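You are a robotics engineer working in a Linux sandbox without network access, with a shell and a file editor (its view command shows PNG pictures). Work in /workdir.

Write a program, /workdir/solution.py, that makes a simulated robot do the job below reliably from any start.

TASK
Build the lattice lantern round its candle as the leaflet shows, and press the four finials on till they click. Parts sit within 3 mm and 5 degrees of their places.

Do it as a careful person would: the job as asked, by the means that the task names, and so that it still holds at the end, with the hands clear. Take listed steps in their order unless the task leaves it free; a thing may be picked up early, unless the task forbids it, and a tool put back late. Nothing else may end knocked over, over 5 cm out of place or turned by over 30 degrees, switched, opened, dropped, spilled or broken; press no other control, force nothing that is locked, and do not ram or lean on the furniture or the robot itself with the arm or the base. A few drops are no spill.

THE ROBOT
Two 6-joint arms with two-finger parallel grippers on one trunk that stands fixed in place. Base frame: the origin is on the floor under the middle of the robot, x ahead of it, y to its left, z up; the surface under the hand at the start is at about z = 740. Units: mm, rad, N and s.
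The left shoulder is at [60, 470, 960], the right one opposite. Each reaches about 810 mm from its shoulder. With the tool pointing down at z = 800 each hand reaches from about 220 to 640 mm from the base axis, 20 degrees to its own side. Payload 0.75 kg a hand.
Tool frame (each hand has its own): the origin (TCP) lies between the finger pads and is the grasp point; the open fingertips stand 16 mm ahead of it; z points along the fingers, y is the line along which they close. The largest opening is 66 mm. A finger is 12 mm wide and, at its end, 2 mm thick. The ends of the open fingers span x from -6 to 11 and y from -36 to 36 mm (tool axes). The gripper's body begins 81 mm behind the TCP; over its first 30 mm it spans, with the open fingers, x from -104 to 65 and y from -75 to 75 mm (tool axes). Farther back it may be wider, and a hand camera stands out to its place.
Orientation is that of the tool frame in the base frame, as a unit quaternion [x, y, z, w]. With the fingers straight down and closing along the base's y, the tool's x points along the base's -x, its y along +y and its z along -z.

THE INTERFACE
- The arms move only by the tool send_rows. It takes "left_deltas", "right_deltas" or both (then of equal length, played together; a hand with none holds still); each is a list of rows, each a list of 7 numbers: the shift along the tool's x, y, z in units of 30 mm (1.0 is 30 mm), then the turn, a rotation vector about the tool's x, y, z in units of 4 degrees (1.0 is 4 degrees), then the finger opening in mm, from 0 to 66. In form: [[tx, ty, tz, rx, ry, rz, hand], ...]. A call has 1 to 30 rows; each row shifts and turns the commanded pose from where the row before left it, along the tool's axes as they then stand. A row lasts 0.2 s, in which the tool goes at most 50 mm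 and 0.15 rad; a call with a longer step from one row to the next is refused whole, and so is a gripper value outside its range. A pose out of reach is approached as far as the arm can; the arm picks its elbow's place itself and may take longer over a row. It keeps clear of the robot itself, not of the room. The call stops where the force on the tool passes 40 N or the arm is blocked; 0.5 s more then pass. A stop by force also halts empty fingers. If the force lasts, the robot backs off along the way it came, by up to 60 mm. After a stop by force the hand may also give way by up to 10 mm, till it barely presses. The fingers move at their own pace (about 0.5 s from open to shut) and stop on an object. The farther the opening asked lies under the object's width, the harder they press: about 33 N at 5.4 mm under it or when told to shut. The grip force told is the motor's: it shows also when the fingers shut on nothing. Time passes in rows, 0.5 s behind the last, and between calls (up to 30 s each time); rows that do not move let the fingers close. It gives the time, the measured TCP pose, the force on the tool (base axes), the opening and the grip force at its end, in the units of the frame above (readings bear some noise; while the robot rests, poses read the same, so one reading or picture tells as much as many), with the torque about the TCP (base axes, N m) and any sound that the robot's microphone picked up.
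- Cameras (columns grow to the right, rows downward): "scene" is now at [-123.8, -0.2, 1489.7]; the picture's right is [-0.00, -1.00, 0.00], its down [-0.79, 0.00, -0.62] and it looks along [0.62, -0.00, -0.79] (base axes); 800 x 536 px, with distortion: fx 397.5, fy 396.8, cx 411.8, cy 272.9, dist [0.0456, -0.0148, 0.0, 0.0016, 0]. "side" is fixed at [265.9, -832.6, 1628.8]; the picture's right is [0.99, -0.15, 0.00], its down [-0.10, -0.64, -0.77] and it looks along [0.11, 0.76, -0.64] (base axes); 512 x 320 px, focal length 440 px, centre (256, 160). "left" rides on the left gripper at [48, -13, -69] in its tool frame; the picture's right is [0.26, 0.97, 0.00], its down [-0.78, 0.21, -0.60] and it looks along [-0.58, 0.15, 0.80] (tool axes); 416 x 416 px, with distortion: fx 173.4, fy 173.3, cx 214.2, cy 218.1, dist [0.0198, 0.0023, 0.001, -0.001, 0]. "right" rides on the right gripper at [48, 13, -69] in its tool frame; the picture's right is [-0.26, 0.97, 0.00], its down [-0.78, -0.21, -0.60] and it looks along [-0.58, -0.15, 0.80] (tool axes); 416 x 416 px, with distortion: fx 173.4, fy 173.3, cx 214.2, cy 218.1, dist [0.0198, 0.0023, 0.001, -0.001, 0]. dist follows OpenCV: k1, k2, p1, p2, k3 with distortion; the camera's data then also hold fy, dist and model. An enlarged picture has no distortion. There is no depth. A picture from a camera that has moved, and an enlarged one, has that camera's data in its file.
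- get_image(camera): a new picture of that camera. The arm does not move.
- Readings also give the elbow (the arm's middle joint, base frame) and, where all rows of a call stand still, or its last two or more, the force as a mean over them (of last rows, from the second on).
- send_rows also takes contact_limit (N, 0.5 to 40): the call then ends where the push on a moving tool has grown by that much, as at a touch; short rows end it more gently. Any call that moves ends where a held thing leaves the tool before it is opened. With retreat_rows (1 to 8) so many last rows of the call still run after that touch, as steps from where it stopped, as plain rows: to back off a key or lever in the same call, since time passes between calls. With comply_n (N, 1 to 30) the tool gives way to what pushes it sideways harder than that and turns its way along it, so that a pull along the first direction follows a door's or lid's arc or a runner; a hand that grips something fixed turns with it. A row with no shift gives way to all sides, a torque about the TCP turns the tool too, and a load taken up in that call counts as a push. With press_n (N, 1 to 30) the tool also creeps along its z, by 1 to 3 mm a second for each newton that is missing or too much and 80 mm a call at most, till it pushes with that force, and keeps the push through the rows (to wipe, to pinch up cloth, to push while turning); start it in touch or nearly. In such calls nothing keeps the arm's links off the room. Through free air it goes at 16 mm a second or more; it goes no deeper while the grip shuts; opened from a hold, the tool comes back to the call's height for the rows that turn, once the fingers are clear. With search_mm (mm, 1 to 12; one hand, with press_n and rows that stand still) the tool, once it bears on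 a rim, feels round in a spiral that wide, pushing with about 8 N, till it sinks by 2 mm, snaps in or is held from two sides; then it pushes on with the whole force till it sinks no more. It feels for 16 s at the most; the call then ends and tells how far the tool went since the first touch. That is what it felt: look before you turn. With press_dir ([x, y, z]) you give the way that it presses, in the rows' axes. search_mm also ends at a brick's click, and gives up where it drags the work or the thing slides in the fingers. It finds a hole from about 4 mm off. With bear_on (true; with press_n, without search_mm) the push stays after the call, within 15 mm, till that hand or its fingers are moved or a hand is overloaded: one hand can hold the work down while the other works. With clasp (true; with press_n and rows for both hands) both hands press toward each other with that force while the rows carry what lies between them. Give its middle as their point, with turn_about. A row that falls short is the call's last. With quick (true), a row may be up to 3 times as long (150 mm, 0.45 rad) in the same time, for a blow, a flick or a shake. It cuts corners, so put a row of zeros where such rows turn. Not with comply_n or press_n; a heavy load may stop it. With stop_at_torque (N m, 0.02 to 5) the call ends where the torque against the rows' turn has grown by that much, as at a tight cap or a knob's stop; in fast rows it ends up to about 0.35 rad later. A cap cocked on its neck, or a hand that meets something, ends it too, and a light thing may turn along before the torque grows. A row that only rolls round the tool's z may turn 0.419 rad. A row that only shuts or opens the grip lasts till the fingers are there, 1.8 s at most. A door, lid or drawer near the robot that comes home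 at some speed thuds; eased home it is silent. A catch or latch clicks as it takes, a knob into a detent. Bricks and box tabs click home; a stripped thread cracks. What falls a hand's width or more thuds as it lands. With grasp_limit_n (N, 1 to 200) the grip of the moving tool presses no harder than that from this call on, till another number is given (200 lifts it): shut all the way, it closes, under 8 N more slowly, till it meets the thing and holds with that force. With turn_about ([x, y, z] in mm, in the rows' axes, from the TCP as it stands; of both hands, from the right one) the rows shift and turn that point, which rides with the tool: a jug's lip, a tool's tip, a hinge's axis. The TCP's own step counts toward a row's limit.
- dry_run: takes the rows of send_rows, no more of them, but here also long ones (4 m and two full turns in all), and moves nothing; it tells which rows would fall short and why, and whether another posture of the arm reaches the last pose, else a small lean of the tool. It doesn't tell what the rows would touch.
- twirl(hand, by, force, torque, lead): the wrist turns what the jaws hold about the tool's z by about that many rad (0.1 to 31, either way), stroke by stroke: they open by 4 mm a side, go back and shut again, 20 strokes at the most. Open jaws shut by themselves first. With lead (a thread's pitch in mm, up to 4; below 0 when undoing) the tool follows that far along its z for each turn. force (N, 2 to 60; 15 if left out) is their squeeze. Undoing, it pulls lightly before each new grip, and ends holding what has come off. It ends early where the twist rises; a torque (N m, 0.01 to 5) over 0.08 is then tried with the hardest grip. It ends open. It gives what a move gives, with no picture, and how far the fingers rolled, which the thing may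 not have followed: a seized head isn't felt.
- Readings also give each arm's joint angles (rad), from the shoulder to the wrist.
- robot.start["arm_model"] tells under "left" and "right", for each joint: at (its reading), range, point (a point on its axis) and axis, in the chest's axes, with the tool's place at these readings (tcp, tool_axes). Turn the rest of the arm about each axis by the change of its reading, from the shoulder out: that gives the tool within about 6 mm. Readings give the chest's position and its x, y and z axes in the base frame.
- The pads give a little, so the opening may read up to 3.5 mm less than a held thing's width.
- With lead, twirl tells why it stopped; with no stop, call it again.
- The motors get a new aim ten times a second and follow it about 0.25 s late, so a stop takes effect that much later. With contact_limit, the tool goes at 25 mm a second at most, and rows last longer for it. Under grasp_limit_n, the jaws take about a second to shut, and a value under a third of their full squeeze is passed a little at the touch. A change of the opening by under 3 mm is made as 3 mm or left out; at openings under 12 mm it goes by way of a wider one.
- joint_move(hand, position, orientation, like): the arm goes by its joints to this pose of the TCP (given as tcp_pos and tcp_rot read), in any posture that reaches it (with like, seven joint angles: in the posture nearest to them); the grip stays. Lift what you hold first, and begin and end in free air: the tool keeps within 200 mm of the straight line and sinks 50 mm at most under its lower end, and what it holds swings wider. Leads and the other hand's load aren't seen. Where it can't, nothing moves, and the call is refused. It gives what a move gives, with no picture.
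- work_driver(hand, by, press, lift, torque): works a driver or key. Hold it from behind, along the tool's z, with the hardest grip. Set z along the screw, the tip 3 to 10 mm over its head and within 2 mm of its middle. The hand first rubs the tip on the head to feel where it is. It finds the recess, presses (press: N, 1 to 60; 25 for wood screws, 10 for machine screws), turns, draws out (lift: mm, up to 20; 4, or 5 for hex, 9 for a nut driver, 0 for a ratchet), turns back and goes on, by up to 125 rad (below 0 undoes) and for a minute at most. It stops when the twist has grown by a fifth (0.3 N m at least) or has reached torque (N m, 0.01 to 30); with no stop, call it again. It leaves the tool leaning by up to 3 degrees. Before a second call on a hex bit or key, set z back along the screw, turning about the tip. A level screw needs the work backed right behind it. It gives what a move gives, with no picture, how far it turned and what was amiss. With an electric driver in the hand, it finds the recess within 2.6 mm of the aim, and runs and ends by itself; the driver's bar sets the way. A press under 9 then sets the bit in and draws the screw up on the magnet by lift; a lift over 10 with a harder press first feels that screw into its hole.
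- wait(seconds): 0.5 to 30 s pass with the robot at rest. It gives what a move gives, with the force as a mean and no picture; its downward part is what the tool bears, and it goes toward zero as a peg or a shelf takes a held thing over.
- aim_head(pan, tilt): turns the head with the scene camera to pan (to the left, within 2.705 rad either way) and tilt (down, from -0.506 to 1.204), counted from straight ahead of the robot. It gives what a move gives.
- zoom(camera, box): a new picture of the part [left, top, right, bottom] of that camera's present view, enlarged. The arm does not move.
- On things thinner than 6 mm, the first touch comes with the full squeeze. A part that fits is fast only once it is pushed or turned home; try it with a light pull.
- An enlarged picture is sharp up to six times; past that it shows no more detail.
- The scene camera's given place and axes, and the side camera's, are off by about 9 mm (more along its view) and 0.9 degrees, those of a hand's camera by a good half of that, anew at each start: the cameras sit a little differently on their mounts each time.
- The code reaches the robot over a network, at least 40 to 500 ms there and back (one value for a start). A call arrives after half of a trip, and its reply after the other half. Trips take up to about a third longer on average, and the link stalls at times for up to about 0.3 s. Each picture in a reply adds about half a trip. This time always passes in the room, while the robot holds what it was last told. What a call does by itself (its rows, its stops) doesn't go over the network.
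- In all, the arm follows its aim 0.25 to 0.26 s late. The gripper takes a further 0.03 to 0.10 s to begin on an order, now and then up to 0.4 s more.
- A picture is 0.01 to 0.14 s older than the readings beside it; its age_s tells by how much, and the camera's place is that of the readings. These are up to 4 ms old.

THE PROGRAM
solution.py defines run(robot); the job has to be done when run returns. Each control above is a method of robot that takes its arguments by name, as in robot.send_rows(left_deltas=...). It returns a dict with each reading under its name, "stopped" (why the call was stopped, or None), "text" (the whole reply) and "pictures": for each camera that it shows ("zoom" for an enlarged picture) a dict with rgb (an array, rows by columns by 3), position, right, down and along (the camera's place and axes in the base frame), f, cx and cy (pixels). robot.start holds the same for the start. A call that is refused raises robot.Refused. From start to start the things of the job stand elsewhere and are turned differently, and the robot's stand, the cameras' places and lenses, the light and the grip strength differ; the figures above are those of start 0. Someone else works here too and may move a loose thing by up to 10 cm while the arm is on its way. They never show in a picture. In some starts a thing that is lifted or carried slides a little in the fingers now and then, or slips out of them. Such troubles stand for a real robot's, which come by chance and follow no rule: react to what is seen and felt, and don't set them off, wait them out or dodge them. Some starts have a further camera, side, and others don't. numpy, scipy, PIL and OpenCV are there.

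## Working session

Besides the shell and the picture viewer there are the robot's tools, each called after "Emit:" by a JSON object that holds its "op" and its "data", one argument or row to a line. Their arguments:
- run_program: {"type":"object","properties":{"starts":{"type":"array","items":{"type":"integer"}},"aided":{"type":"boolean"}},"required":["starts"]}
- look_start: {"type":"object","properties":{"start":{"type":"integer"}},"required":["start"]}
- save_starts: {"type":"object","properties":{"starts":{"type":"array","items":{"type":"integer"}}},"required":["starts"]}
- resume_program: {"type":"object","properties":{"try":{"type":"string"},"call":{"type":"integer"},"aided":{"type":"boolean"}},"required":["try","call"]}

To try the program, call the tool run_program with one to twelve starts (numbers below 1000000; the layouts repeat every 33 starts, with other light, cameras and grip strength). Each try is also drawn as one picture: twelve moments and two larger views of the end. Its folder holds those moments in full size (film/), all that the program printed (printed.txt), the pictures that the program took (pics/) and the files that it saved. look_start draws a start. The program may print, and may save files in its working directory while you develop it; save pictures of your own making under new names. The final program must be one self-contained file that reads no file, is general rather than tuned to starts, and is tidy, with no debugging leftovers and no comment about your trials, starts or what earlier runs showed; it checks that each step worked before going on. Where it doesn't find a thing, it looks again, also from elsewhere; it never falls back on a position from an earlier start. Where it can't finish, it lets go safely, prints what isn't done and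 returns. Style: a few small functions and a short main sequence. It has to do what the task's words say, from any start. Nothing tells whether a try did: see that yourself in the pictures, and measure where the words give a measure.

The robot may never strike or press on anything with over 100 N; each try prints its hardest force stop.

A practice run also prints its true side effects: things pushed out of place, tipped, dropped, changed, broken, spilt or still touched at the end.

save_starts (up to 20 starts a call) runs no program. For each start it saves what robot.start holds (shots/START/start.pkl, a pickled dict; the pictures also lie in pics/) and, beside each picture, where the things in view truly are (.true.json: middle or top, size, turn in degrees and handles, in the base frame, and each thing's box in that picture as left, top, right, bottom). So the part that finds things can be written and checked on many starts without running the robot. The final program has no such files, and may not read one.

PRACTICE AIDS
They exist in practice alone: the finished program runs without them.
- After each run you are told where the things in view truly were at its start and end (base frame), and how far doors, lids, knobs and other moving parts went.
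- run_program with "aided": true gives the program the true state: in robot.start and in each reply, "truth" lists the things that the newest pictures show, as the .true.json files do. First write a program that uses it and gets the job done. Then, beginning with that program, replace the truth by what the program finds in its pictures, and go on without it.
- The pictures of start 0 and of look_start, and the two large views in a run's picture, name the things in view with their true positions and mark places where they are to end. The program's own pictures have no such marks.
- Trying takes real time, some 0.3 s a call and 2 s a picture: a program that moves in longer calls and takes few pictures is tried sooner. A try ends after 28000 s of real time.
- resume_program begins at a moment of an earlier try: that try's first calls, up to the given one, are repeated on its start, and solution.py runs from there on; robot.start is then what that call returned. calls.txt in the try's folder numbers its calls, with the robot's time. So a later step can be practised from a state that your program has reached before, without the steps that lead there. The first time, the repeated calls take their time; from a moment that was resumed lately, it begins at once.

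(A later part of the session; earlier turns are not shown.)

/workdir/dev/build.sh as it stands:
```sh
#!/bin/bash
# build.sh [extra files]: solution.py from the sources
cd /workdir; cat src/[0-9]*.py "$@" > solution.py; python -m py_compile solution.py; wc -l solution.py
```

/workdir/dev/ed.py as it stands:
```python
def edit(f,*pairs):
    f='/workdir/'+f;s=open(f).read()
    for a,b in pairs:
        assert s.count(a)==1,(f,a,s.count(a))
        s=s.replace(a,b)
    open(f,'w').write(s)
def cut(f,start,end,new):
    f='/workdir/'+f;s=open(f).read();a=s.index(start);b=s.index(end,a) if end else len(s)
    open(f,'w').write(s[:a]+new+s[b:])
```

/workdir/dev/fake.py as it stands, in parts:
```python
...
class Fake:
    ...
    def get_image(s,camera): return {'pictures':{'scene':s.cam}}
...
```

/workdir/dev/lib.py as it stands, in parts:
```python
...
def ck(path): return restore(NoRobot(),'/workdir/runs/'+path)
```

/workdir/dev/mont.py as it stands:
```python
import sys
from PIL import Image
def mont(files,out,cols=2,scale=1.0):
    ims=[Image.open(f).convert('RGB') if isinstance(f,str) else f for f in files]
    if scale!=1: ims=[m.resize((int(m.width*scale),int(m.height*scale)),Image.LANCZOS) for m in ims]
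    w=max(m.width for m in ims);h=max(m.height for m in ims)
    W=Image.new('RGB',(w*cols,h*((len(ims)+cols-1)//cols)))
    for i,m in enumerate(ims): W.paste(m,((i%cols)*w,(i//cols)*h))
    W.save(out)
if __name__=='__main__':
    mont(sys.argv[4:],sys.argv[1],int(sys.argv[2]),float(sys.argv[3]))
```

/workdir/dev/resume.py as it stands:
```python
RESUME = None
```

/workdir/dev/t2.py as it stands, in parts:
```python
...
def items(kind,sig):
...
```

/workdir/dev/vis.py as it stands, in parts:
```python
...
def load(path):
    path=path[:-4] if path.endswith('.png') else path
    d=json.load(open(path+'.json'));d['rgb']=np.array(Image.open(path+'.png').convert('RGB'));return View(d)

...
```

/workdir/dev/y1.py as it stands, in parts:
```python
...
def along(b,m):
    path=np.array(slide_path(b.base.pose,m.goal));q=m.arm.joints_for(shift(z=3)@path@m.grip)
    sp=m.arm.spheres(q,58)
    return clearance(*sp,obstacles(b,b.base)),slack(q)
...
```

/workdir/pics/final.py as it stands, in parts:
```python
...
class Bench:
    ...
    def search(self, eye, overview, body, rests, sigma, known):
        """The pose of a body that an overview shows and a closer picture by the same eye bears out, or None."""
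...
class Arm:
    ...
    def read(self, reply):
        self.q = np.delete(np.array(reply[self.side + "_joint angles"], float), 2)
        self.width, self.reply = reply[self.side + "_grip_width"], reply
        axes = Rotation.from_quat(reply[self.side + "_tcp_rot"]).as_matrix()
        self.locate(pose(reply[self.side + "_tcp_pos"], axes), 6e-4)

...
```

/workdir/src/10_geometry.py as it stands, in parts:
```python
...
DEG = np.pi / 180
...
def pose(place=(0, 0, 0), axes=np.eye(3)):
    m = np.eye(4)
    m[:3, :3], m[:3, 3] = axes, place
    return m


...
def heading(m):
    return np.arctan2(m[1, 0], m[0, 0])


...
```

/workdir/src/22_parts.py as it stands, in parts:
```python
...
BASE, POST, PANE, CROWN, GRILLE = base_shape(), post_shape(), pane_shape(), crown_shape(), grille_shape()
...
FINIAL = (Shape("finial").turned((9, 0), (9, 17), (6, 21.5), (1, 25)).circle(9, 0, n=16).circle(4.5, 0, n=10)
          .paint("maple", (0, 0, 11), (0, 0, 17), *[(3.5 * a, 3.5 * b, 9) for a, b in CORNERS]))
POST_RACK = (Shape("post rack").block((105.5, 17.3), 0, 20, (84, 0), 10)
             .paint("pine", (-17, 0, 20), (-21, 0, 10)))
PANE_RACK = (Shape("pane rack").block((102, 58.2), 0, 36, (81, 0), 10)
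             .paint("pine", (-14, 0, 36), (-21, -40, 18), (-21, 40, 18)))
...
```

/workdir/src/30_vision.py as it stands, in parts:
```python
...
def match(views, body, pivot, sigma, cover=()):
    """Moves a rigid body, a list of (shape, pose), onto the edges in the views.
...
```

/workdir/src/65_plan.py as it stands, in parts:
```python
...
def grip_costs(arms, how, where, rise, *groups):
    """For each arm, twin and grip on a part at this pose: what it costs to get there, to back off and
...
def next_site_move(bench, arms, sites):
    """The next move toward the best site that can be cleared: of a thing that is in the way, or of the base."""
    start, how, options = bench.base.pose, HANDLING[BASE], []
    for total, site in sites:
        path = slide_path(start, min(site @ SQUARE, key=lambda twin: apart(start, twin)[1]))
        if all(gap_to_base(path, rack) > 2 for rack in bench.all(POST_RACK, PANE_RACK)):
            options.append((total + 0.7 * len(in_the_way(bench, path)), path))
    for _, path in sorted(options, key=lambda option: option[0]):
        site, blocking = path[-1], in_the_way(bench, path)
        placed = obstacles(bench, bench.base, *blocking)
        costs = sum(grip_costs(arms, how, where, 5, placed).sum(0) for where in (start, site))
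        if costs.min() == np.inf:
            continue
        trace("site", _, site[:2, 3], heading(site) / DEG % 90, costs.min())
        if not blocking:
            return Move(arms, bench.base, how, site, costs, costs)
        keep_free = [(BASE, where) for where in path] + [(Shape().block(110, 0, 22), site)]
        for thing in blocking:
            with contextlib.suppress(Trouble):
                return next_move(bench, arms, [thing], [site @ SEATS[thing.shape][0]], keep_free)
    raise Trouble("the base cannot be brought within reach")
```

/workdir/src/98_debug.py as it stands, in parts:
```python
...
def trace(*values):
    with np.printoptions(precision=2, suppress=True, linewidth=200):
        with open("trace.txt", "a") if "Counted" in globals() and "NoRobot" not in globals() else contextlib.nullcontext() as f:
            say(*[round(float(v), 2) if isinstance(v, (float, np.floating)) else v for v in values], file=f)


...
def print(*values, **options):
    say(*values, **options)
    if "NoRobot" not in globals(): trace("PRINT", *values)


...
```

```bash
cd /workdir/dev; python - <<'E'
from ed import *
edit('src/65_plan.py',
('''        costs = sum(grip_costs(arms, how, where, 5, placed).sum(0) for where in (start, site))
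''','''        along = [grip_costs(arms, how, where, 5, placed).sum(0) for where in (*path[:-2:2], site)]
        costs = along[0] + np.max(along[1:-1], 0) + along[-1]
'''))
E
python - <<'E'
import json
for t in json.load(open('/workdir/shots/19/pics/000_scene.true.json'))['things']: print({k:v for k,v in t.items() if k not in('box',)})
E
sed -n 100,116p ../src/65_plan.py; ls ../runs/028_start151 | tr '\n' ' '; tail -5 ../runs/028_start151/printed.txt | cut -c1-200; grep -n "RACK\b.*=\|^FINIAL\|^PANE_RACK" -A3 ../src/22_parts.py
```

```text
{'name': 'lantern base', 'centre': [577.0, -49.0, 754.0], 'size': [150.0, 150.0, 28.0], 'yaw': -108.0, 'tilt': 0, 'foot_top_z': [740.0, 768.0]}
{'name': 'brass candle socket', 'centre': [355.0, -134.0, 751.0], 'size': [48.0, 48.0, 22.0], 'yaw': 110.0, 'tilt': 0, 'foot_top_z': [740.0, 762.0]}
{'name': 'battery candle', 'centre': [374.0, 66.0, 774.0], 'size': [37.0, 37.0, 68.0], 'yaw': 111.0, 'tilt': 0, 'foot_top_z': [740.0, 808.0]}
{'name': 'grooved post', 'centre': [441.0, 95.0, 830.0], 'size': [20.0, 20.0, 170.0], 'yaw': -90.0, 'tilt': 0, 'foot_top_z': [745.0, 915.0]}
{'name': 'grooved post', 'centre': [497.0, 95.0, 830.0], 'size': [20.0, 20.0, 170.0], 'yaw': -90.0, 'tilt': 0, 'foot_top_z': [745.0, 915.0]}
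{'name': 'grooved post', 'centre': [553.0, 95.0, 830.0], 'size': [20.0, 20.0, 170.0], 'yaw': -90.0, 'tilt': 0, 'foot_top_z': [745.0, 915.0]}
{'name': 'grooved post', 'centre': [609.0, 95.0, 830.0], 'size': [20.0, 20.0, 170.0], 'yaw': -90.0, 'tilt': 0, 'foot_top_z': [745.0, 915.0]}
{'name': 'lattice pane', 'centre': [444.0, -230.0, 810.0], 'size': [97.0, 5.0, 129.0], 'yaw': -90.0, 'tilt': 0, 'foot_top_z': [746.0, 875.0]}
{'name': 'lattice pane', 'centre': [498.0, -230.0, 810.0], 'size': [97.0, 5.0, 129.0], 'yaw': -90.0, 'tilt': 0, 'foot_top_z': [746.0, 875.0]}
{'name': 'lattice pane', 'centre': [552.0, -230.0, 810.0], 'size': [97.0, 5.0, 129.0], 'yaw': -90.0, 'tilt': 0, 'foot_top_z': [746.0, 875.0]}
{'name': 'lattice pane', 'centre': [606.0, -230.0, 810.0], 'size': [97.0, 5.0, 129.0], 'yaw': -90.0, 'tilt': 0, 'foot_top_z': [746.0, 875.0]}
{'name': 'crown frame', 'centre': [571.0, 272.0, 755.0], 'size': [140.0, 140.0, 14.0], 'yaw': -103.0, 'tilt': 5, 'foot_top_z': [740.0, 769.0]}
{'name': 'lattice grille', 'centre': [394.0, 215.0, 757.0], 'size': [84.0, 84.0, 35.0], 'yaw': -165.0, 'tilt': 0, 'foot_top_z': [740.0, 775.0]}
{'name': 'finial', 'centre': [527.0, -313.0, 749.0], 'size': [18.0, 18.0, 25.0], 'yaw': 155.0, 'tilt': 90, 'foot_top_z': [740.0, 758.0]}
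{'name': 'finial', 'centre': [708.0, -337.0, 749.0], 'size': [18.0, 18.0, 25.0], 'yaw': -2.0, 'tilt': 90, 'foot_top_z': [740.0, 758.0]}
{'name': 'finial', 'centre': [419.0, 6.0, 749.0], 'size': [18.0, 18.0, 25.0], 'yaw': 3.0, 'tilt': 90, 'foot_top_z': [740.0, 758.0]}
def awkward_moves(bench, arms, finial, places):
    """Moves for a finial that the usual grips do not reach: the best of many skewed ones, by its sides or ends."""
    rng, count, placed = np.random.default_rng(0), 20000, obstacles(bench, finial)
    for quarter, width, middles, limits in ((0, 18, (6, 15), (15, 33, 45)), (1, 25, (12, 13), (55, 18, 12))):
        roll, yaw, pitch = (rng.uniform(-1, 1, (count, 3)) * limits).T * DEG
        grips = (turn("z", roll) @ turn("x", yaw) @ turn("y", QUARTER + pitch) @ shift(z=quarter - 14)
                 @ SQUARE[quarter + 2 * rng.integers(2, size=count)])
        grips[:, 2, 3] += rng.uniform(*middles, count)
        how = Handling(ROUND[:1], grips, width, 6, 0, 90)
        costs = grip_costs(arms, how, finial.pose, LIFT, placed).sum(0) + quarter
        best = np.argsort(costs.min((0, 1)))[:40]
        how = Handling(ROUND[:1], grips[best], width, 6, 0, 90)
        for place in places:
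            yield Move(arms, finial, how, place, costs[..., best], grip_costs(arms, how, place, LIFT, placed).sum(0))


def next_move(bench, arms, parts, seats, keep_free=()):
calls.txt ck1016.pkl ck1040.pkl ck1046.pkl ck203.pkl ck250.pkl ck295.pkl ck339.pkl ck404.pkl ck450.pkl ck497.pkl ck541.pkl ck594.pkl ck646.pkl ck698.pkl ck745.pkl ck795.pkl ck832.pkl ck858.pkl ck897.pkl ck920.pkl ck957.pkl ck979.pkl film.png printed.txt s001_refit.jpg s002_refit.jpg s003_sight.jpg s004_look.jpg s005_refit.jpg s006_refit.jpg s007_sight.jpg s008_look.jpg s009_refit.jpg s010_refit.jpg s011_sight.jpg s012_refit.jpg s013_sight.jpg s014_refit.jpg s015_sight.jpg s016_refit.jpg s017_sight.jpg s018_look.jpg s019_look.jpg s020_look.jpg s021_look.jpg s022_refit.jpg s023_refit.jpg s024_sight.jpg s025_look.jpg s026_look.jpg s027_look.jpg s028_look.jpg s029_refit.jpg s030_refit.jpg s031_sight.jpg s032_look.jpg s033_look.jpg s034_look.jpg s035_look.jpg s036_refit.jpg s037_refit.jpg s038_sight.jpg s039_look.jpg s040_look.jpg s041_look.jpg s042_look.jpg s043_look.jpg s044_look.jpg s045_look.jpg s046_look.jpg s047_refit.jpg s048_refit.jpg s049_sight.jpg s050_look.jpg s051_look.jpg s052_look.jpg s053_look.jpg s054_refit.jpg s055_refit.jpg s056_sight.jpg s057_look.jpg s058_look.jpg s059_look.jpg s060_look.jpg s061_refit.jpg s062_refit.jpg s063_sight.jpg s064_look.jpg s065_look.jpg s066_look.jpg s067_look.jpg s068_refit.jpg s069_refit.jpg s070_sight.jpg s071_look.jpg s072_look.jpg s073_look.jpg s074_look.jpg s075_look.jpg s076_look.jpg s077_refit.jpg s078_refit.jpg s079_sight.jpg s080_look.jpg s081_look.jpg s082_look.jpg s083_look.jpg s084_look.jpg s085_look.jpg s086_refit.jpg s087_refit.jpg s088_sight.jpg s089_look.jpg s090_look.jpg s091_look.jpg s092_look.jpg s093_look.jpg s094_look.jpg s095_refit.jpg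 s096_refit.jpg s097_sight.jpg s098_look.jpg s099_look.jpg s100_look.jpg s101_look.jpg s102_look.jpg s103_look.jpg s104_refit.jpg s105_refit.jpg s106_sight.jpg s107_look.jpg s108_look.jpg s109_look.jpg s110_look.jpg s111_look.jpg s112_look.jpg s113_refit.jpg s114_refit.jpg s115_sight.jpg s116_look.jpg s117_look.jpg s118_look.jpg s119_look.jpg s120_look.jpg s121_look.jpg s122_refit.jpg s123_refit.jpg s124_sight.jpg s125_look.jpg s126_refit.jpg s127_refit.jpg s128_sight.jpg s129_look.jpg s130_look.jpg s131_look.jpg s132_look.jpg s133_refit.jpg s134_refit.jpg s135_sight.jpg s136_sight.jpg s137_refit.jpg s138_refit.jpg s139_sight.jpg s140_look.jpg s141_look.jpg s142_look.jpg s143_look.jpg s144_refit.jpg s145_refit.jpg s146_sight.jpg s147_sight.jpg s148_refit.jpg s149_refit.jpg s150_sight.jpg s151_look.jpg s152_look.jpg s153_look.jpg s154_look.jpg s155_refit.jpg s156_refit.jpg s157_sight.jpg s158_sight.jpg s159_refit.jpg s160_refit.jpg solution.py trace.txt Handling the base: the fingers did not close on the base.
Handling the base: stopped in row 13 (right hand): the arm was blocked (hand on something outside); the commanded pose is now the measured one.
Stopped: no hand can move the finial. Not done: finial, grille.
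71:FINIAL = (Shape("finial").turned((9, 0), (9, 17), (6, 21.5), (1, 25)).circle(9, 0, n=16).circle(4.5, 0, n=10)
72-          .paint("maple", (0, 0, 11), (0, 0, 17), *[(3.5 * a, 3.5 * b, 9) for a, b in CORNERS]))
73:POST_RACK = (Shape("post rack").block((105.5, 17.3), 0, 20, (84, 0), 10)
74-             .paint("pine", (-17, 0, 20), (-21, 0, 10)))
75:PANE_RACK = (Shape("pane rack").block((102, 58.2), 0, 36, (81, 0), 10)
76-             .paint("pine", (-14, 0, 36), (-21, -40, 18), (-21, 40, 18)))
77-LEAFLET = Shape("leaflet").square((201, 157), 0, (0, 157), 12).block((206, 162), -100, 0, (0, 157))
78-RACKS = {POST: (POST_RACK, [shift(56 * k, 0, 20) @ turn("z", -QUARTER) for k in range(4)]),
```

Emit:
{"op": "look_start", "data": {
  "start": 19
}}

```text
t: 0.0
left_tcp_pos: [329.2, 129.2, 1054.6]
left_tcp_rot: [0.002, 1.0, 0.009, -0.007]
left_force: [-0.9, -0.1, 0.4]
left_ft_torque: [-0.04, 0.0, 0.02]
left_grip_width: 66.0
left_gripper_force: 0.2
left_joint angles: [0.902, 0.278, 0.0, 1.218, 0.002, 1.667, 0.897]
left_elbow: [147.0, 360.9, 1231.9]
right_tcp_pos: [331.5, -710.3, 1038.7]
right_tcp_rot: [0.001, 1.0, 0.009, -0.01]
right_force: [-0.5, -0.8, -1.0]
right_ft_torque: [0.0, 0.01, 0.03]
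right_grip_width: 66.0
right_gripper_force: 0.1
right_joint angles: [-0.723, 0.031, 0.0, 1.606, -0.002, 1.532, -0.723]
right_elbow: [111.9, -516.0, 1258.3]
chest position: [0.0, 0.0, 959.9]
chest axes: [[1.0, -0.0002, 0.0], [0.0002, 1.0, 0.0], [0.0, 0.0, 1.0]]
head pan, tilt: [0.182, 0.934]
pictures: runs/038_start19/pics/000_scene.png, runs/038_start19/pics/000_right.png, runs/038_start19/pics/000_left.png, runs/038_start19/pics/000_side.png
```

View /workdir/runs/038_start19/pics/000_side.png

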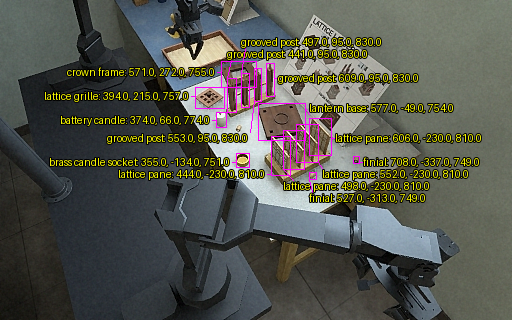

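```bash
cd /workdir/dev; cat > y3.py <<'E'
from y1 import *
b,arms=ck('028_start151/ck1046.pkl')
for t in b.things:
    if t.shape in (FINIAL,PANE_RACK,POST_RACK,GRILLE,BASE): print(t.shape.name,t.state,t.pose[:3,3],t.pose[:3,2],heading(t.pose)/DEG)
print(hasattr(b,'leaflet') and b.leaflet,[a.errors for a in arms])
E
export OMP_NUM_THREADS=1 OPENBLAS_NUM_THREADS=1; python y3.py; python - <<'E'
import json,glob
for f in glob.glob('/workdir/shots/19/pics/*.true.json'):
    print(f,[(t['centre'],t['yaw']) for t in json.load(open(f))['things'] if t['name']=='finial'])
E
python mont.py ../pics/a.png 3 0.7 ../runs/028_start151/s15[89]*.jpg ../runs/028_start151/s160*.jpg
```

```text
post rack fixed [438.05 102.59 741.38] [0. 0. 1.] 1.0758239202501119
pane rack fixed [ 449.39 -221.86  739.34] [-0.  0.  1.] 1.049884951090554
base built [381.39 -80.66 740.05] [-0.  0.  1.] 89.18414524641989
grille loose [390.69 222.98 739.68] [-0.  0.  1.] 16.430974527339455
finial built [ 326.56 -133.52  906.14] [-0.  0.  1.] 89.18414524641987
finial built [328.09 -25.53 905.9 ] [-0.  0.  1.] -0.8157932420069371
finial built [ 434.55 -135.05  906.19] [-0.  0.  1.] 134.18424233169148
finial loose [ 639.55 -214.12  748.61] [ 0.48  0.88 -0.  ] -121.55909097854573
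[[  0.05   0.26  -0.97 694.09]
 [ -1.     0.01  -0.05 -37.88]
 [ -0.     0.97   0.26 739.64]
 [  0.     0.     0.     1.  ]] [array([ -0.04,   0.01,  -0.  ,   0.03,  -0.  ,  -0.07, -13.73,  -0.54,   6.82,  -1.56,  -1.92,  -0.83,   0.  ,  -0.  ,   0.  ]), array([ 0.03,  0.01, -0.01, -0.02, -0.01,  0.03,  6.16,  2.39, -1.69, -1.76, -1.04, -5.  , -0.  , -0.  ,  0.  ])]
/workdir/shots/19/pics/000_side.true.json [([527.0, -313.0, 749.0], 155.0), ([708.0, -337.0, 749.0], -2.0), ([419.0, 6.0, 749.0], 3.0)]
/workdir/shots/19/pics/000_scene.true.json [([527.0, -313.0, 749.0], 155.0), ([708.0, -337.0, 749.0], -2.0), ([419.0, 6.0, 749.0], 3.0)]
/workdir/shots/19/pics/000_right.true.json [([527.0, -313.0, 749.0], 155.0), ([708.0, -337.0, 749.0], -2.0), ([419.0, 6.0, 749.0], 3.0)]
/workdir/shots/19/pics/000_left.true.json [([527.0, -313.0, 749.0], 155.0), ([708.0, -337.0, 749.0], -2.0), ([419.0, 6.0, 749.0], 3.0)]
```

```bash
cd /workdir; python - <<'E'
import glob,re,collections,numpy as np
Q=collections.defaultdict(list)
for f in sorted(glob.glob('runs/03[2356]_*/trace.txt')):
    L=open(f).read().split('\n')
    for i,l in enumerate(L):
        m=re.search(r'refit True ([a-z ]+?) ([01]\.?\d*) ',l)
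        if m and i and 'refit True base' in L[i-1]: Q[m[1]].append((float(m[2]),f[5:-10]))
for k,v in Q.items():
    v.sort();print(k,len(v),'median',v[len(v)//2][0],[(q,r[9:]) for q,r in v[:9]])
E
grep -h "^.*built " runs/036_start24[0-7]/trace.txt | tail -3 | cut -c1-330; cat src/98_debug.py; cat dev/final.py
```

```text
built pos:0.1/0.23 pos:0.3/0.76 pos:0.4/0.63 pos:0.1/0.70 pan:0.0/0.00 pan:0.0/0.00 pan:0.3/0.42 pan:0.6/0.46 bas:0.3/0.74 cro:0.8/0.83 soc:0.0/0.00 can:0.0/0.00 fin:0.8/0.65 fin:0.8/0.64 fin:0.8/0.60 fin:0.8/0.56
built pos:0.1/0.28 pos:0.3/0.77 pos:0.4/0.68 pos:0.1/0.70 pan:0.0/0.00 pan:0.0/0.00 pan:0.3/0.41 pan:0.6/0.46 bas:0.3/0.74 cro:0.8/0.82 soc:0.0/0.00 can:0.0/0.00 fin:0.8/0.66 fin:0.8/0.67 fin:0.8/0.59 fin:0.8/0.76
built pos:0.0/0.00 pos:0.3/0.76 pos:0.4/0.67 pos:0.1/0.70 pan:0.0/0.00 pan:0.0/0.00 pan:0.0/0.00 pan:0.6/0.46 bas:0.3/0.74 cro:0.6/0.81 gri:1.0/0.75 soc:0.0/0.00 can:0.0/0.00 fin:0.7/0.65 fin:0.8/0.64 fin:0.8/0.61 fin:0.8/0.75


SNAPS = [0]


def trace(*values):
    with np.printoptions(precision=2, suppress=True, linewidth=200):
        with open("trace.txt", "a") if "Counted" in globals() and "NoRobot" not in globals() else contextlib.nullcontext() as f:
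            say(*[round(float(v), 2) if isinstance(v, (float, np.floating)) else v for v in values], file=f)


say = print


def print(*values, **options):
    say(*values, **options)
    if "NoRobot" not in globals(): trace("PRINT", *values)


def snap(name, view, placed, cover=()):
    SNAPS[0] += 1
    im = np.uint8(view.image)[..., ::-1].copy()
    scale = max(1, 800 // max(im.shape))
    im = cv2.resize(im, None, fx=scale, fy=scale, interpolation=cv2.INTER_CUBIC)
    for i, (shape, where) in enumerate(placed):
        for u in (view.project(view.edges(shape, where, [*placed[:i], *placed[i + 1:], *cover])[0]) + .5) * scale - .5:
            cv2.circle(im, (int(round(u[0] * 8)), int(round(u[1] * 8))), 9, (0, 255, 0) if i == 0 else (255, 255, 0), -1, cv2.LINE_AA, 3)
    cv2.imwrite(f"s{SNAPS[0]:03d}_{name}.jpg", im)
    trace(f"      [s{SNAPS[0]:03d}]")
"""Writes the program without its debugging lines."""
import glob,re,ast,sys
out=[]
for f in sorted(glob.glob('/workdir/src/[0-9]*.py')):
    if '98_' in f: continue
    for l in open(f):
        if re.search(r'(?<![.\w])(trace|snap|checkpoint)\(|# trace$',l): continue
        out.append(l)
text=re.sub(r'\n\n\n+(?=    )','\n\n',''.join(out)).rstrip()+'\n'
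tree=ast.parse(text)
for fn in ast.walk(tree):
    if isinstance(fn,ast.FunctionDef):
        st={n.id for n in ast.walk(fn) if isinstance(n,ast.Name) and isinstance(n.ctx,ast.Store)}|{a.arg for a in fn.args.args}
        ld={n.id for n in ast.walk(fn) if isinstance(n,ast.Name) and isinstance(n.ctx,ast.Load)}
        if st-ld-{'_','self'}: print('unused in',fn.name,st-ld-{'_','self'})
names={n.name for n in ast.walk(tree) if isinstance(n,(ast.FunctionDef,ast.ClassDef))}|{t.id for n in tree.body if isinstance(n,ast.Assign) for x in n.targets for t in ast.walk(x) if isinstance(t,ast.Name)}
for n in sorted(names):
    if len(re.findall(r'\b'+n+r'\b',text))<2 and n not in('run','__init__'): print('never used',n)
for k,l in enumerate(text.split('\n'),1):
    if len(l)>120: print('long',k,len(l),l.strip()[:90])
open(sys.argv[1],'w').write(text);print(text.count('\n'),'lines')
```

```bash
cd /workdir; python - <<'E'
import glob,re,collections,numpy as np
Q=collections.defaultdict(list)
for f in sorted(glob.glob('runs/03[2356]_*/trace.txt')):
    L=[l for l in open(f).read().split('\n') if not re.match(r'\s*\[s\d+\]',l)]
    for i,l in enumerate(L):
        m=re.search(r'refit True ([a-z ]+?) ([01]\.?\d*) ',l)
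        if m and i and re.search('refit True (base|post)',L[i-1]): Q[m[1]].append((float(m[2]),f[5:-10]))
for k,v in Q.items():
    v.sort();print(k,len(v),'median',v[len(v)//2][0],[(q,r[9:]) for q,r in v[:9]])
E
cat > dev/wrap.py <<'E'


_run = run


class Restarted:
    def __init__(s, robot):
        s.robot = robot
        pictures = {side: robot.get_image(camera=side)["pictures"][side] for side in ("left", "right")}
        s.start = {**robot.wait(seconds=0.5), "pictures": pictures}
    def __getattr__(s, name): return getattr(s.robot, name)


def run(robot):
    return _run(Restarted(robot))
E
dev/build.sh dev/ck.py dev/resume.py dev/wrap.py; sed -n 232,240p runs/037_start254/calls.txt
```

```text
socket 61 median 0.76 [(0.07, '171'), (0.58, '179'), (0.6, '183'), (0.6, '247'), (0.62, '202'), (0.63, '198'), (0.64, '199'), (0.65, '202'), (0.66, '165')]
candle 47 median 0.72 [(0.62, '193'), (0.63, '170'), (0.63, '189'), (0.64, '185'), (0.64, '199'), (0.65, '165'), (0.65, '167'), (0.65, '225'), (0.66, '174')]
finial 415 median 0.48 [(0.02, '171'), (0.03, '179'), (0.15, '177'), (0.23, '240'), (0.25, '228'), (0.26, '177'), (0.26, '241'), (0.27, '182'), (0.27, '182')]
post 161 median 0.77 [(0.56, '170'), (0.6, '239'), (0.63, '236'), (0.63, '238'), (0.63, '238'), (0.64, '236'), (0.64, '239'), (0.65, '173'), (0.65, '174')]
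pane 144 median 0.6 [(0.46, '189'), (0.48, '199'), (0.49, '245'), (0.5, '177'), (0.5, '183'), (0.5, '186'), (0.51, '167'), (0.51, '173'), (0.52, '173')]
crown 37 median 0.78 [(0.08, '174'), (0.7, '239'), (0.7, '245'), (0.71, '228'), (0.73, '170'), (0.74, '173'), (0.74, '241'), (0.75, '167'), (0.75, '177')]
grille 41 median 0.75 [(0.11, '194'), (0.11, '194'), (0.11, '194'), (0.11, '194'), (0.71, '241'), (0.71, '244'), (0.72, '167'), (0.72, '174'), (0.72, '180')]
1908 solution.py
232 677.7 s send_rows
233 679.3 s send_rows
234 680.9 s send_rows
235 683.7 s send_rows
236 690.6 s send_rows
237 697.4 s send_rows
238 697.6 s zoom
239 698.0 s zoom
240 699.6 s zoom
```

Emit:
{"op": "resume_program", "data": {
  "try": "037_start254",
  "call": 237
}}

```text
start 254: the program ran to its end; ended at 3194 s after 943 calls; force stops 2, the hardest at 54 N; side effects: none; picture: runs/039_start254/film.png
truly, at the start (base frame, mm): lantern base middle [540.0, -15.0, 754.0], turned -88.0 degrees; brass candle socket middle [300.0, -43.0, 751.0], turned -136.0 degrees; battery candle middle [327.0, 87.0, 774.0], turned -78.0 degrees; grooved post middle [391.0, 145.0, 830.0], turned -90.0 degrees; grooved post middle [447.0, 145.0, 830.0], turned -90.0 degrees; grooved post middle [503.0, 145.0, 830.0], turned -90.0 degrees; grooved post middle [559.0, 145.0, 830.0], turned -90.0 degrees; lattice pane middle [394.0, -180.0, 810.0], turned -90.0 degrees; lattice pane middle [448.0, -180.0, 810.0], turned -90.0 degrees; lattice pane middle [502.0, -180.0, 810.0], turned -90.0 degrees; lattice pane middle [556.0, -180.0, 810.0], turned -90.0 degrees; crown frame middle [526.0, 282.0, 755.0], turned -111.0 degrees; lattice grille middle [358.0, 278.0, 757.0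], turned -20.0 degrees; finial middle [539.0, -274.0, 749.0], turned -160.0 degrees; finial middle [381.0, -73.0, 749.0], turned 172.0 degrees; finial middle [450.0, -358.0, 749.0], turned 114.0 degrees
truly, at the end (base frame, mm): lantern base middle [330.0, -38.0, 754.0], turned -76.0 degrees; brass candle socket middle [330.0, -38.0, 773.0], turned 133.0 degrees; battery candle middle [330.0, -37.0, 800.0], turned -138.0 degrees; grooved post middle [395.0, -77.0, 832.0], turned 102.0 degrees; grooved post middle [290.0, -103.0, 832.0], turned 14.0 degrees; grooved post middle [264.0, 2.0, 832.0], turned -76.0 degrees; grooved post middle [369.0, 28.0, 832.0], turned -166.0 degrees; lattice pane middle [342.0, -90.0, 826.0], turned 14.0 degrees; lattice pane middle [382.0, -24.0, 826.0], turned 104.0 degrees; lattice pane middle [277.0, -50.0, 826.0], turned -76.0 degrees; lattice pane middle [317.0, 15.0, 826.0], turned -166.0 degrees; crown frame middle [330.0, -37.0, 899.0], turned -76.0 degrees; lattice grille middle [330.0, -37.0, 917.0], turned -166.0 degrees; finial middle [264.0, 2.0, 919.0], turned -77.0 degrees; finial middle [290.0, -103.0, 919.0], turned 98.0 degrees; finial middle [395.0, -77.0, 919.0], turned -64.0 degrees
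Handling the finial: the finial is not where it was.
The lantern is built.
```

```bash
cd /workdir; grep -n "refit True pane\|plan pane\|TROUBLE\|PRINT\|HEARD\|site " runs/039_start254/trace.txt | cut -c1-170 | head -60; grep -n -B6 -A14 "PRINT Handling the finial" runs/039_start254/trace.txt | cut -c1-200; grep -n "finial middle" runs/039_start254/printed.txt | head -2
```

```text
10:refit True pane 0.24 [  9.3    7.59   1.34   0.09   0.79 -11.16]
71:site 0.88 [342.   -31.15] 15.0 0.08
623:plan pane 0.33 0 0 0.0 right 8.0
683:refit True pane 0.6 [-0.51 -0.12 -0.37  0.01 -0.16 -0.06]
694:plan pane 0.33 0 0 0.15 right 24.0
754:refit True pane 0.59 [ 0.16  0.52  0.05  0.01 -0.09  0.01]
759:plan pane 0.17 0 1 0.0 right 8.0
819:refit True pane 0.59 [ 0.07  0.33 -0.09 -0.01 -0.33  0.14]
826:plan pane 0.17 0 0 0.17 right 24.0
887:refit True pane 0.64 [-0.2   0.11 -0.13  0.   -0.02  0.07]
1029:HEARD  snap
1105:HEARD  snap
1120:PRINT Handling the finial: the finial is not where it was.
1197:HEARD  snap
1270:HEARD  snap
1326:PRINT The lantern is built.
1114-   creep [-0.58  0.19 -0.18 -0.02  0.06 -0.02]
1115-sight finial 0.02 [ 1.87  0.79 -0.11  0.   -0.    0.05]
1116-      [s134]
1117-   creep [-0.01 -0.06 -0.08  0.01  0.    0.  ]
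1118-   creep [-0.01 -0.06 -0.07  0.01  0.    0.  ]
1119-search finial [ 271.28 -284.16  749.02] 0.55 0.62
1120:PRINT Handling the finial: the finial is not where it was.
1121-refit True post 0.62 [ 0.02 -0.   -0.05  0.01  0.01 -0.  ]
1122-      [s135]
1123-refit True finial 0.77 [-0.01  0.    0.    0.   -0.    0.  ]
1124-      [s136]
1125-refit False finial 0.48 [ 0.48  1.17 -0.12 -0.01  0.01 -0.01]
1126-built pos:0.1/0.46 pos:0.4/0.76 pos:0.4/0.55 pos:0.2/0.72 pan:0.0/0.00 pan:0.3/0.48 pan:0.5/0.46 pan:0.1/0.00 bas:0.3/0.65 cro:0.8/0.78 soc:0.0/0.00 can:0.0/0.00 fin:0.8/0.57 fin:0.8/0.29
1127-CHECKPOINT 789 ['pos', 'pos', 'pos', 'pos', 'pan', 'pan', 'pan', 'pan', 'bas', 'cro', 'soc', 'can', 'fin', 'fin']
1128-plan finial 3.35 0 1 1.72 right 50.0
1129-   arrived [ 0.59  0.02 -0.67]
1130-   creep [-0.41  0.1   0.26  0.    0.08 -0.02]
1131-sight finial 0.5 [ 0.39 -0.35  0.43  0.    0.    0.09]
1132-      [s137]
1133-   near 44.0 [-0.83  0.55 -1.01]
1134-   near 22 [-0.38 -0.03  0.48]
```

View /workdir/runs/039_start254/film.png

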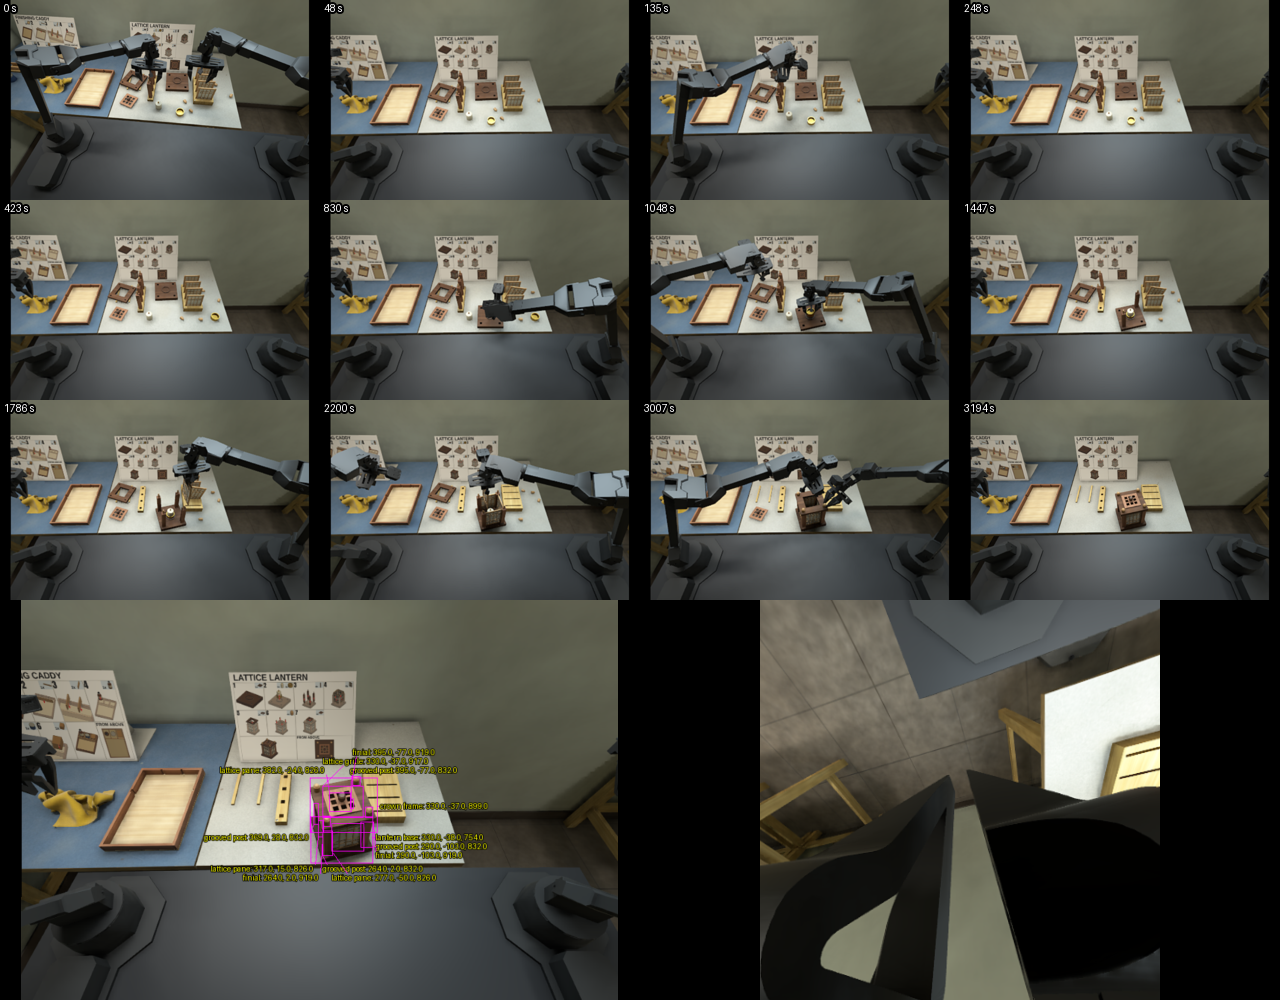

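```bash
cd /workdir/dev; python final.py /workdir/solution.py; cd ..; cp solution.py solution_040.py; cp -r src src_040; diff solution_037.py solution.py; python -m py_compile solution.py; grep -n "open(\|pickle\|trace\|import" solution.py
```

```text
1765 lines
711a712,721
>     def refit_askew(self, pane):
>         """The move that tips a pane sideways in its slot as a picture shows it; None if no such move fits."""
>         view, fits = self.view(corners_of([(PANE, pane.pose)]), 20), []
>         for angle in np.arange(-24, 25, 8) * DEG:
>             where = pane.pose @ shift(z=45 * abs(np.sin(angle))) @ turn("y", angle)
>             pivot = pose(middle_of([(PANE, where)]), pane.pose[:3, :3])
>             fits.append((*match([view], [(PANE, where)], pivot, spread(3, 1, 3, 1, 3, 1), self.placed(pane)), where))
>         move, quality, _, where = max(fits, key=evidence)
>         return move @ where @ inv(pane.pose) if quality > FOUND + 0.1 else None
> 
737c747
<             if thing.state == "built" and thing in doubtful and in_view and thing is not self.base:
---
>             if thing.state == "built" and thing in doubtful and in_view and not (thing is self.base or thing.clicked):
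759a770,771
>         if move is None and thing.shape is PANE and thing.state == "racked":
>             move = self.refit_askew(thing)
1346c1358,1359
<         costs = sum(grip_costs(arms, how, where, 5, placed).sum(0) for where in (start, site))
---
>         along = [grip_costs(arms, how, where, 5, placed).sum(0) for where in (*path[:-2:2], site)]
>         costs = along[0] + np.max(along[1:-1], 0) + along[-1]
1657,1658c1670,1671
<     arm, thing, doubtful = move.arm, move.thing, [move.thing]
<     arm.clicked = False
---
>     arm, thing = move.arm, move.thing
>     arm.clicked, doubtful = False, [] if thing.shape is FINIAL else [thing]  # a finial is checked by its click
7:import contextlib
8:import copy
9:import functools
10:import itertools
11:import re
13:import cv2
14:import numpy as np
15:from scipy.optimize import linear_sum_assignment
16:from scipy.spatial import ConvexHull
17:from scipy.spatial.transform import Rotation
400:    return fit[1] * fit[2][:3, :3].trace()
```

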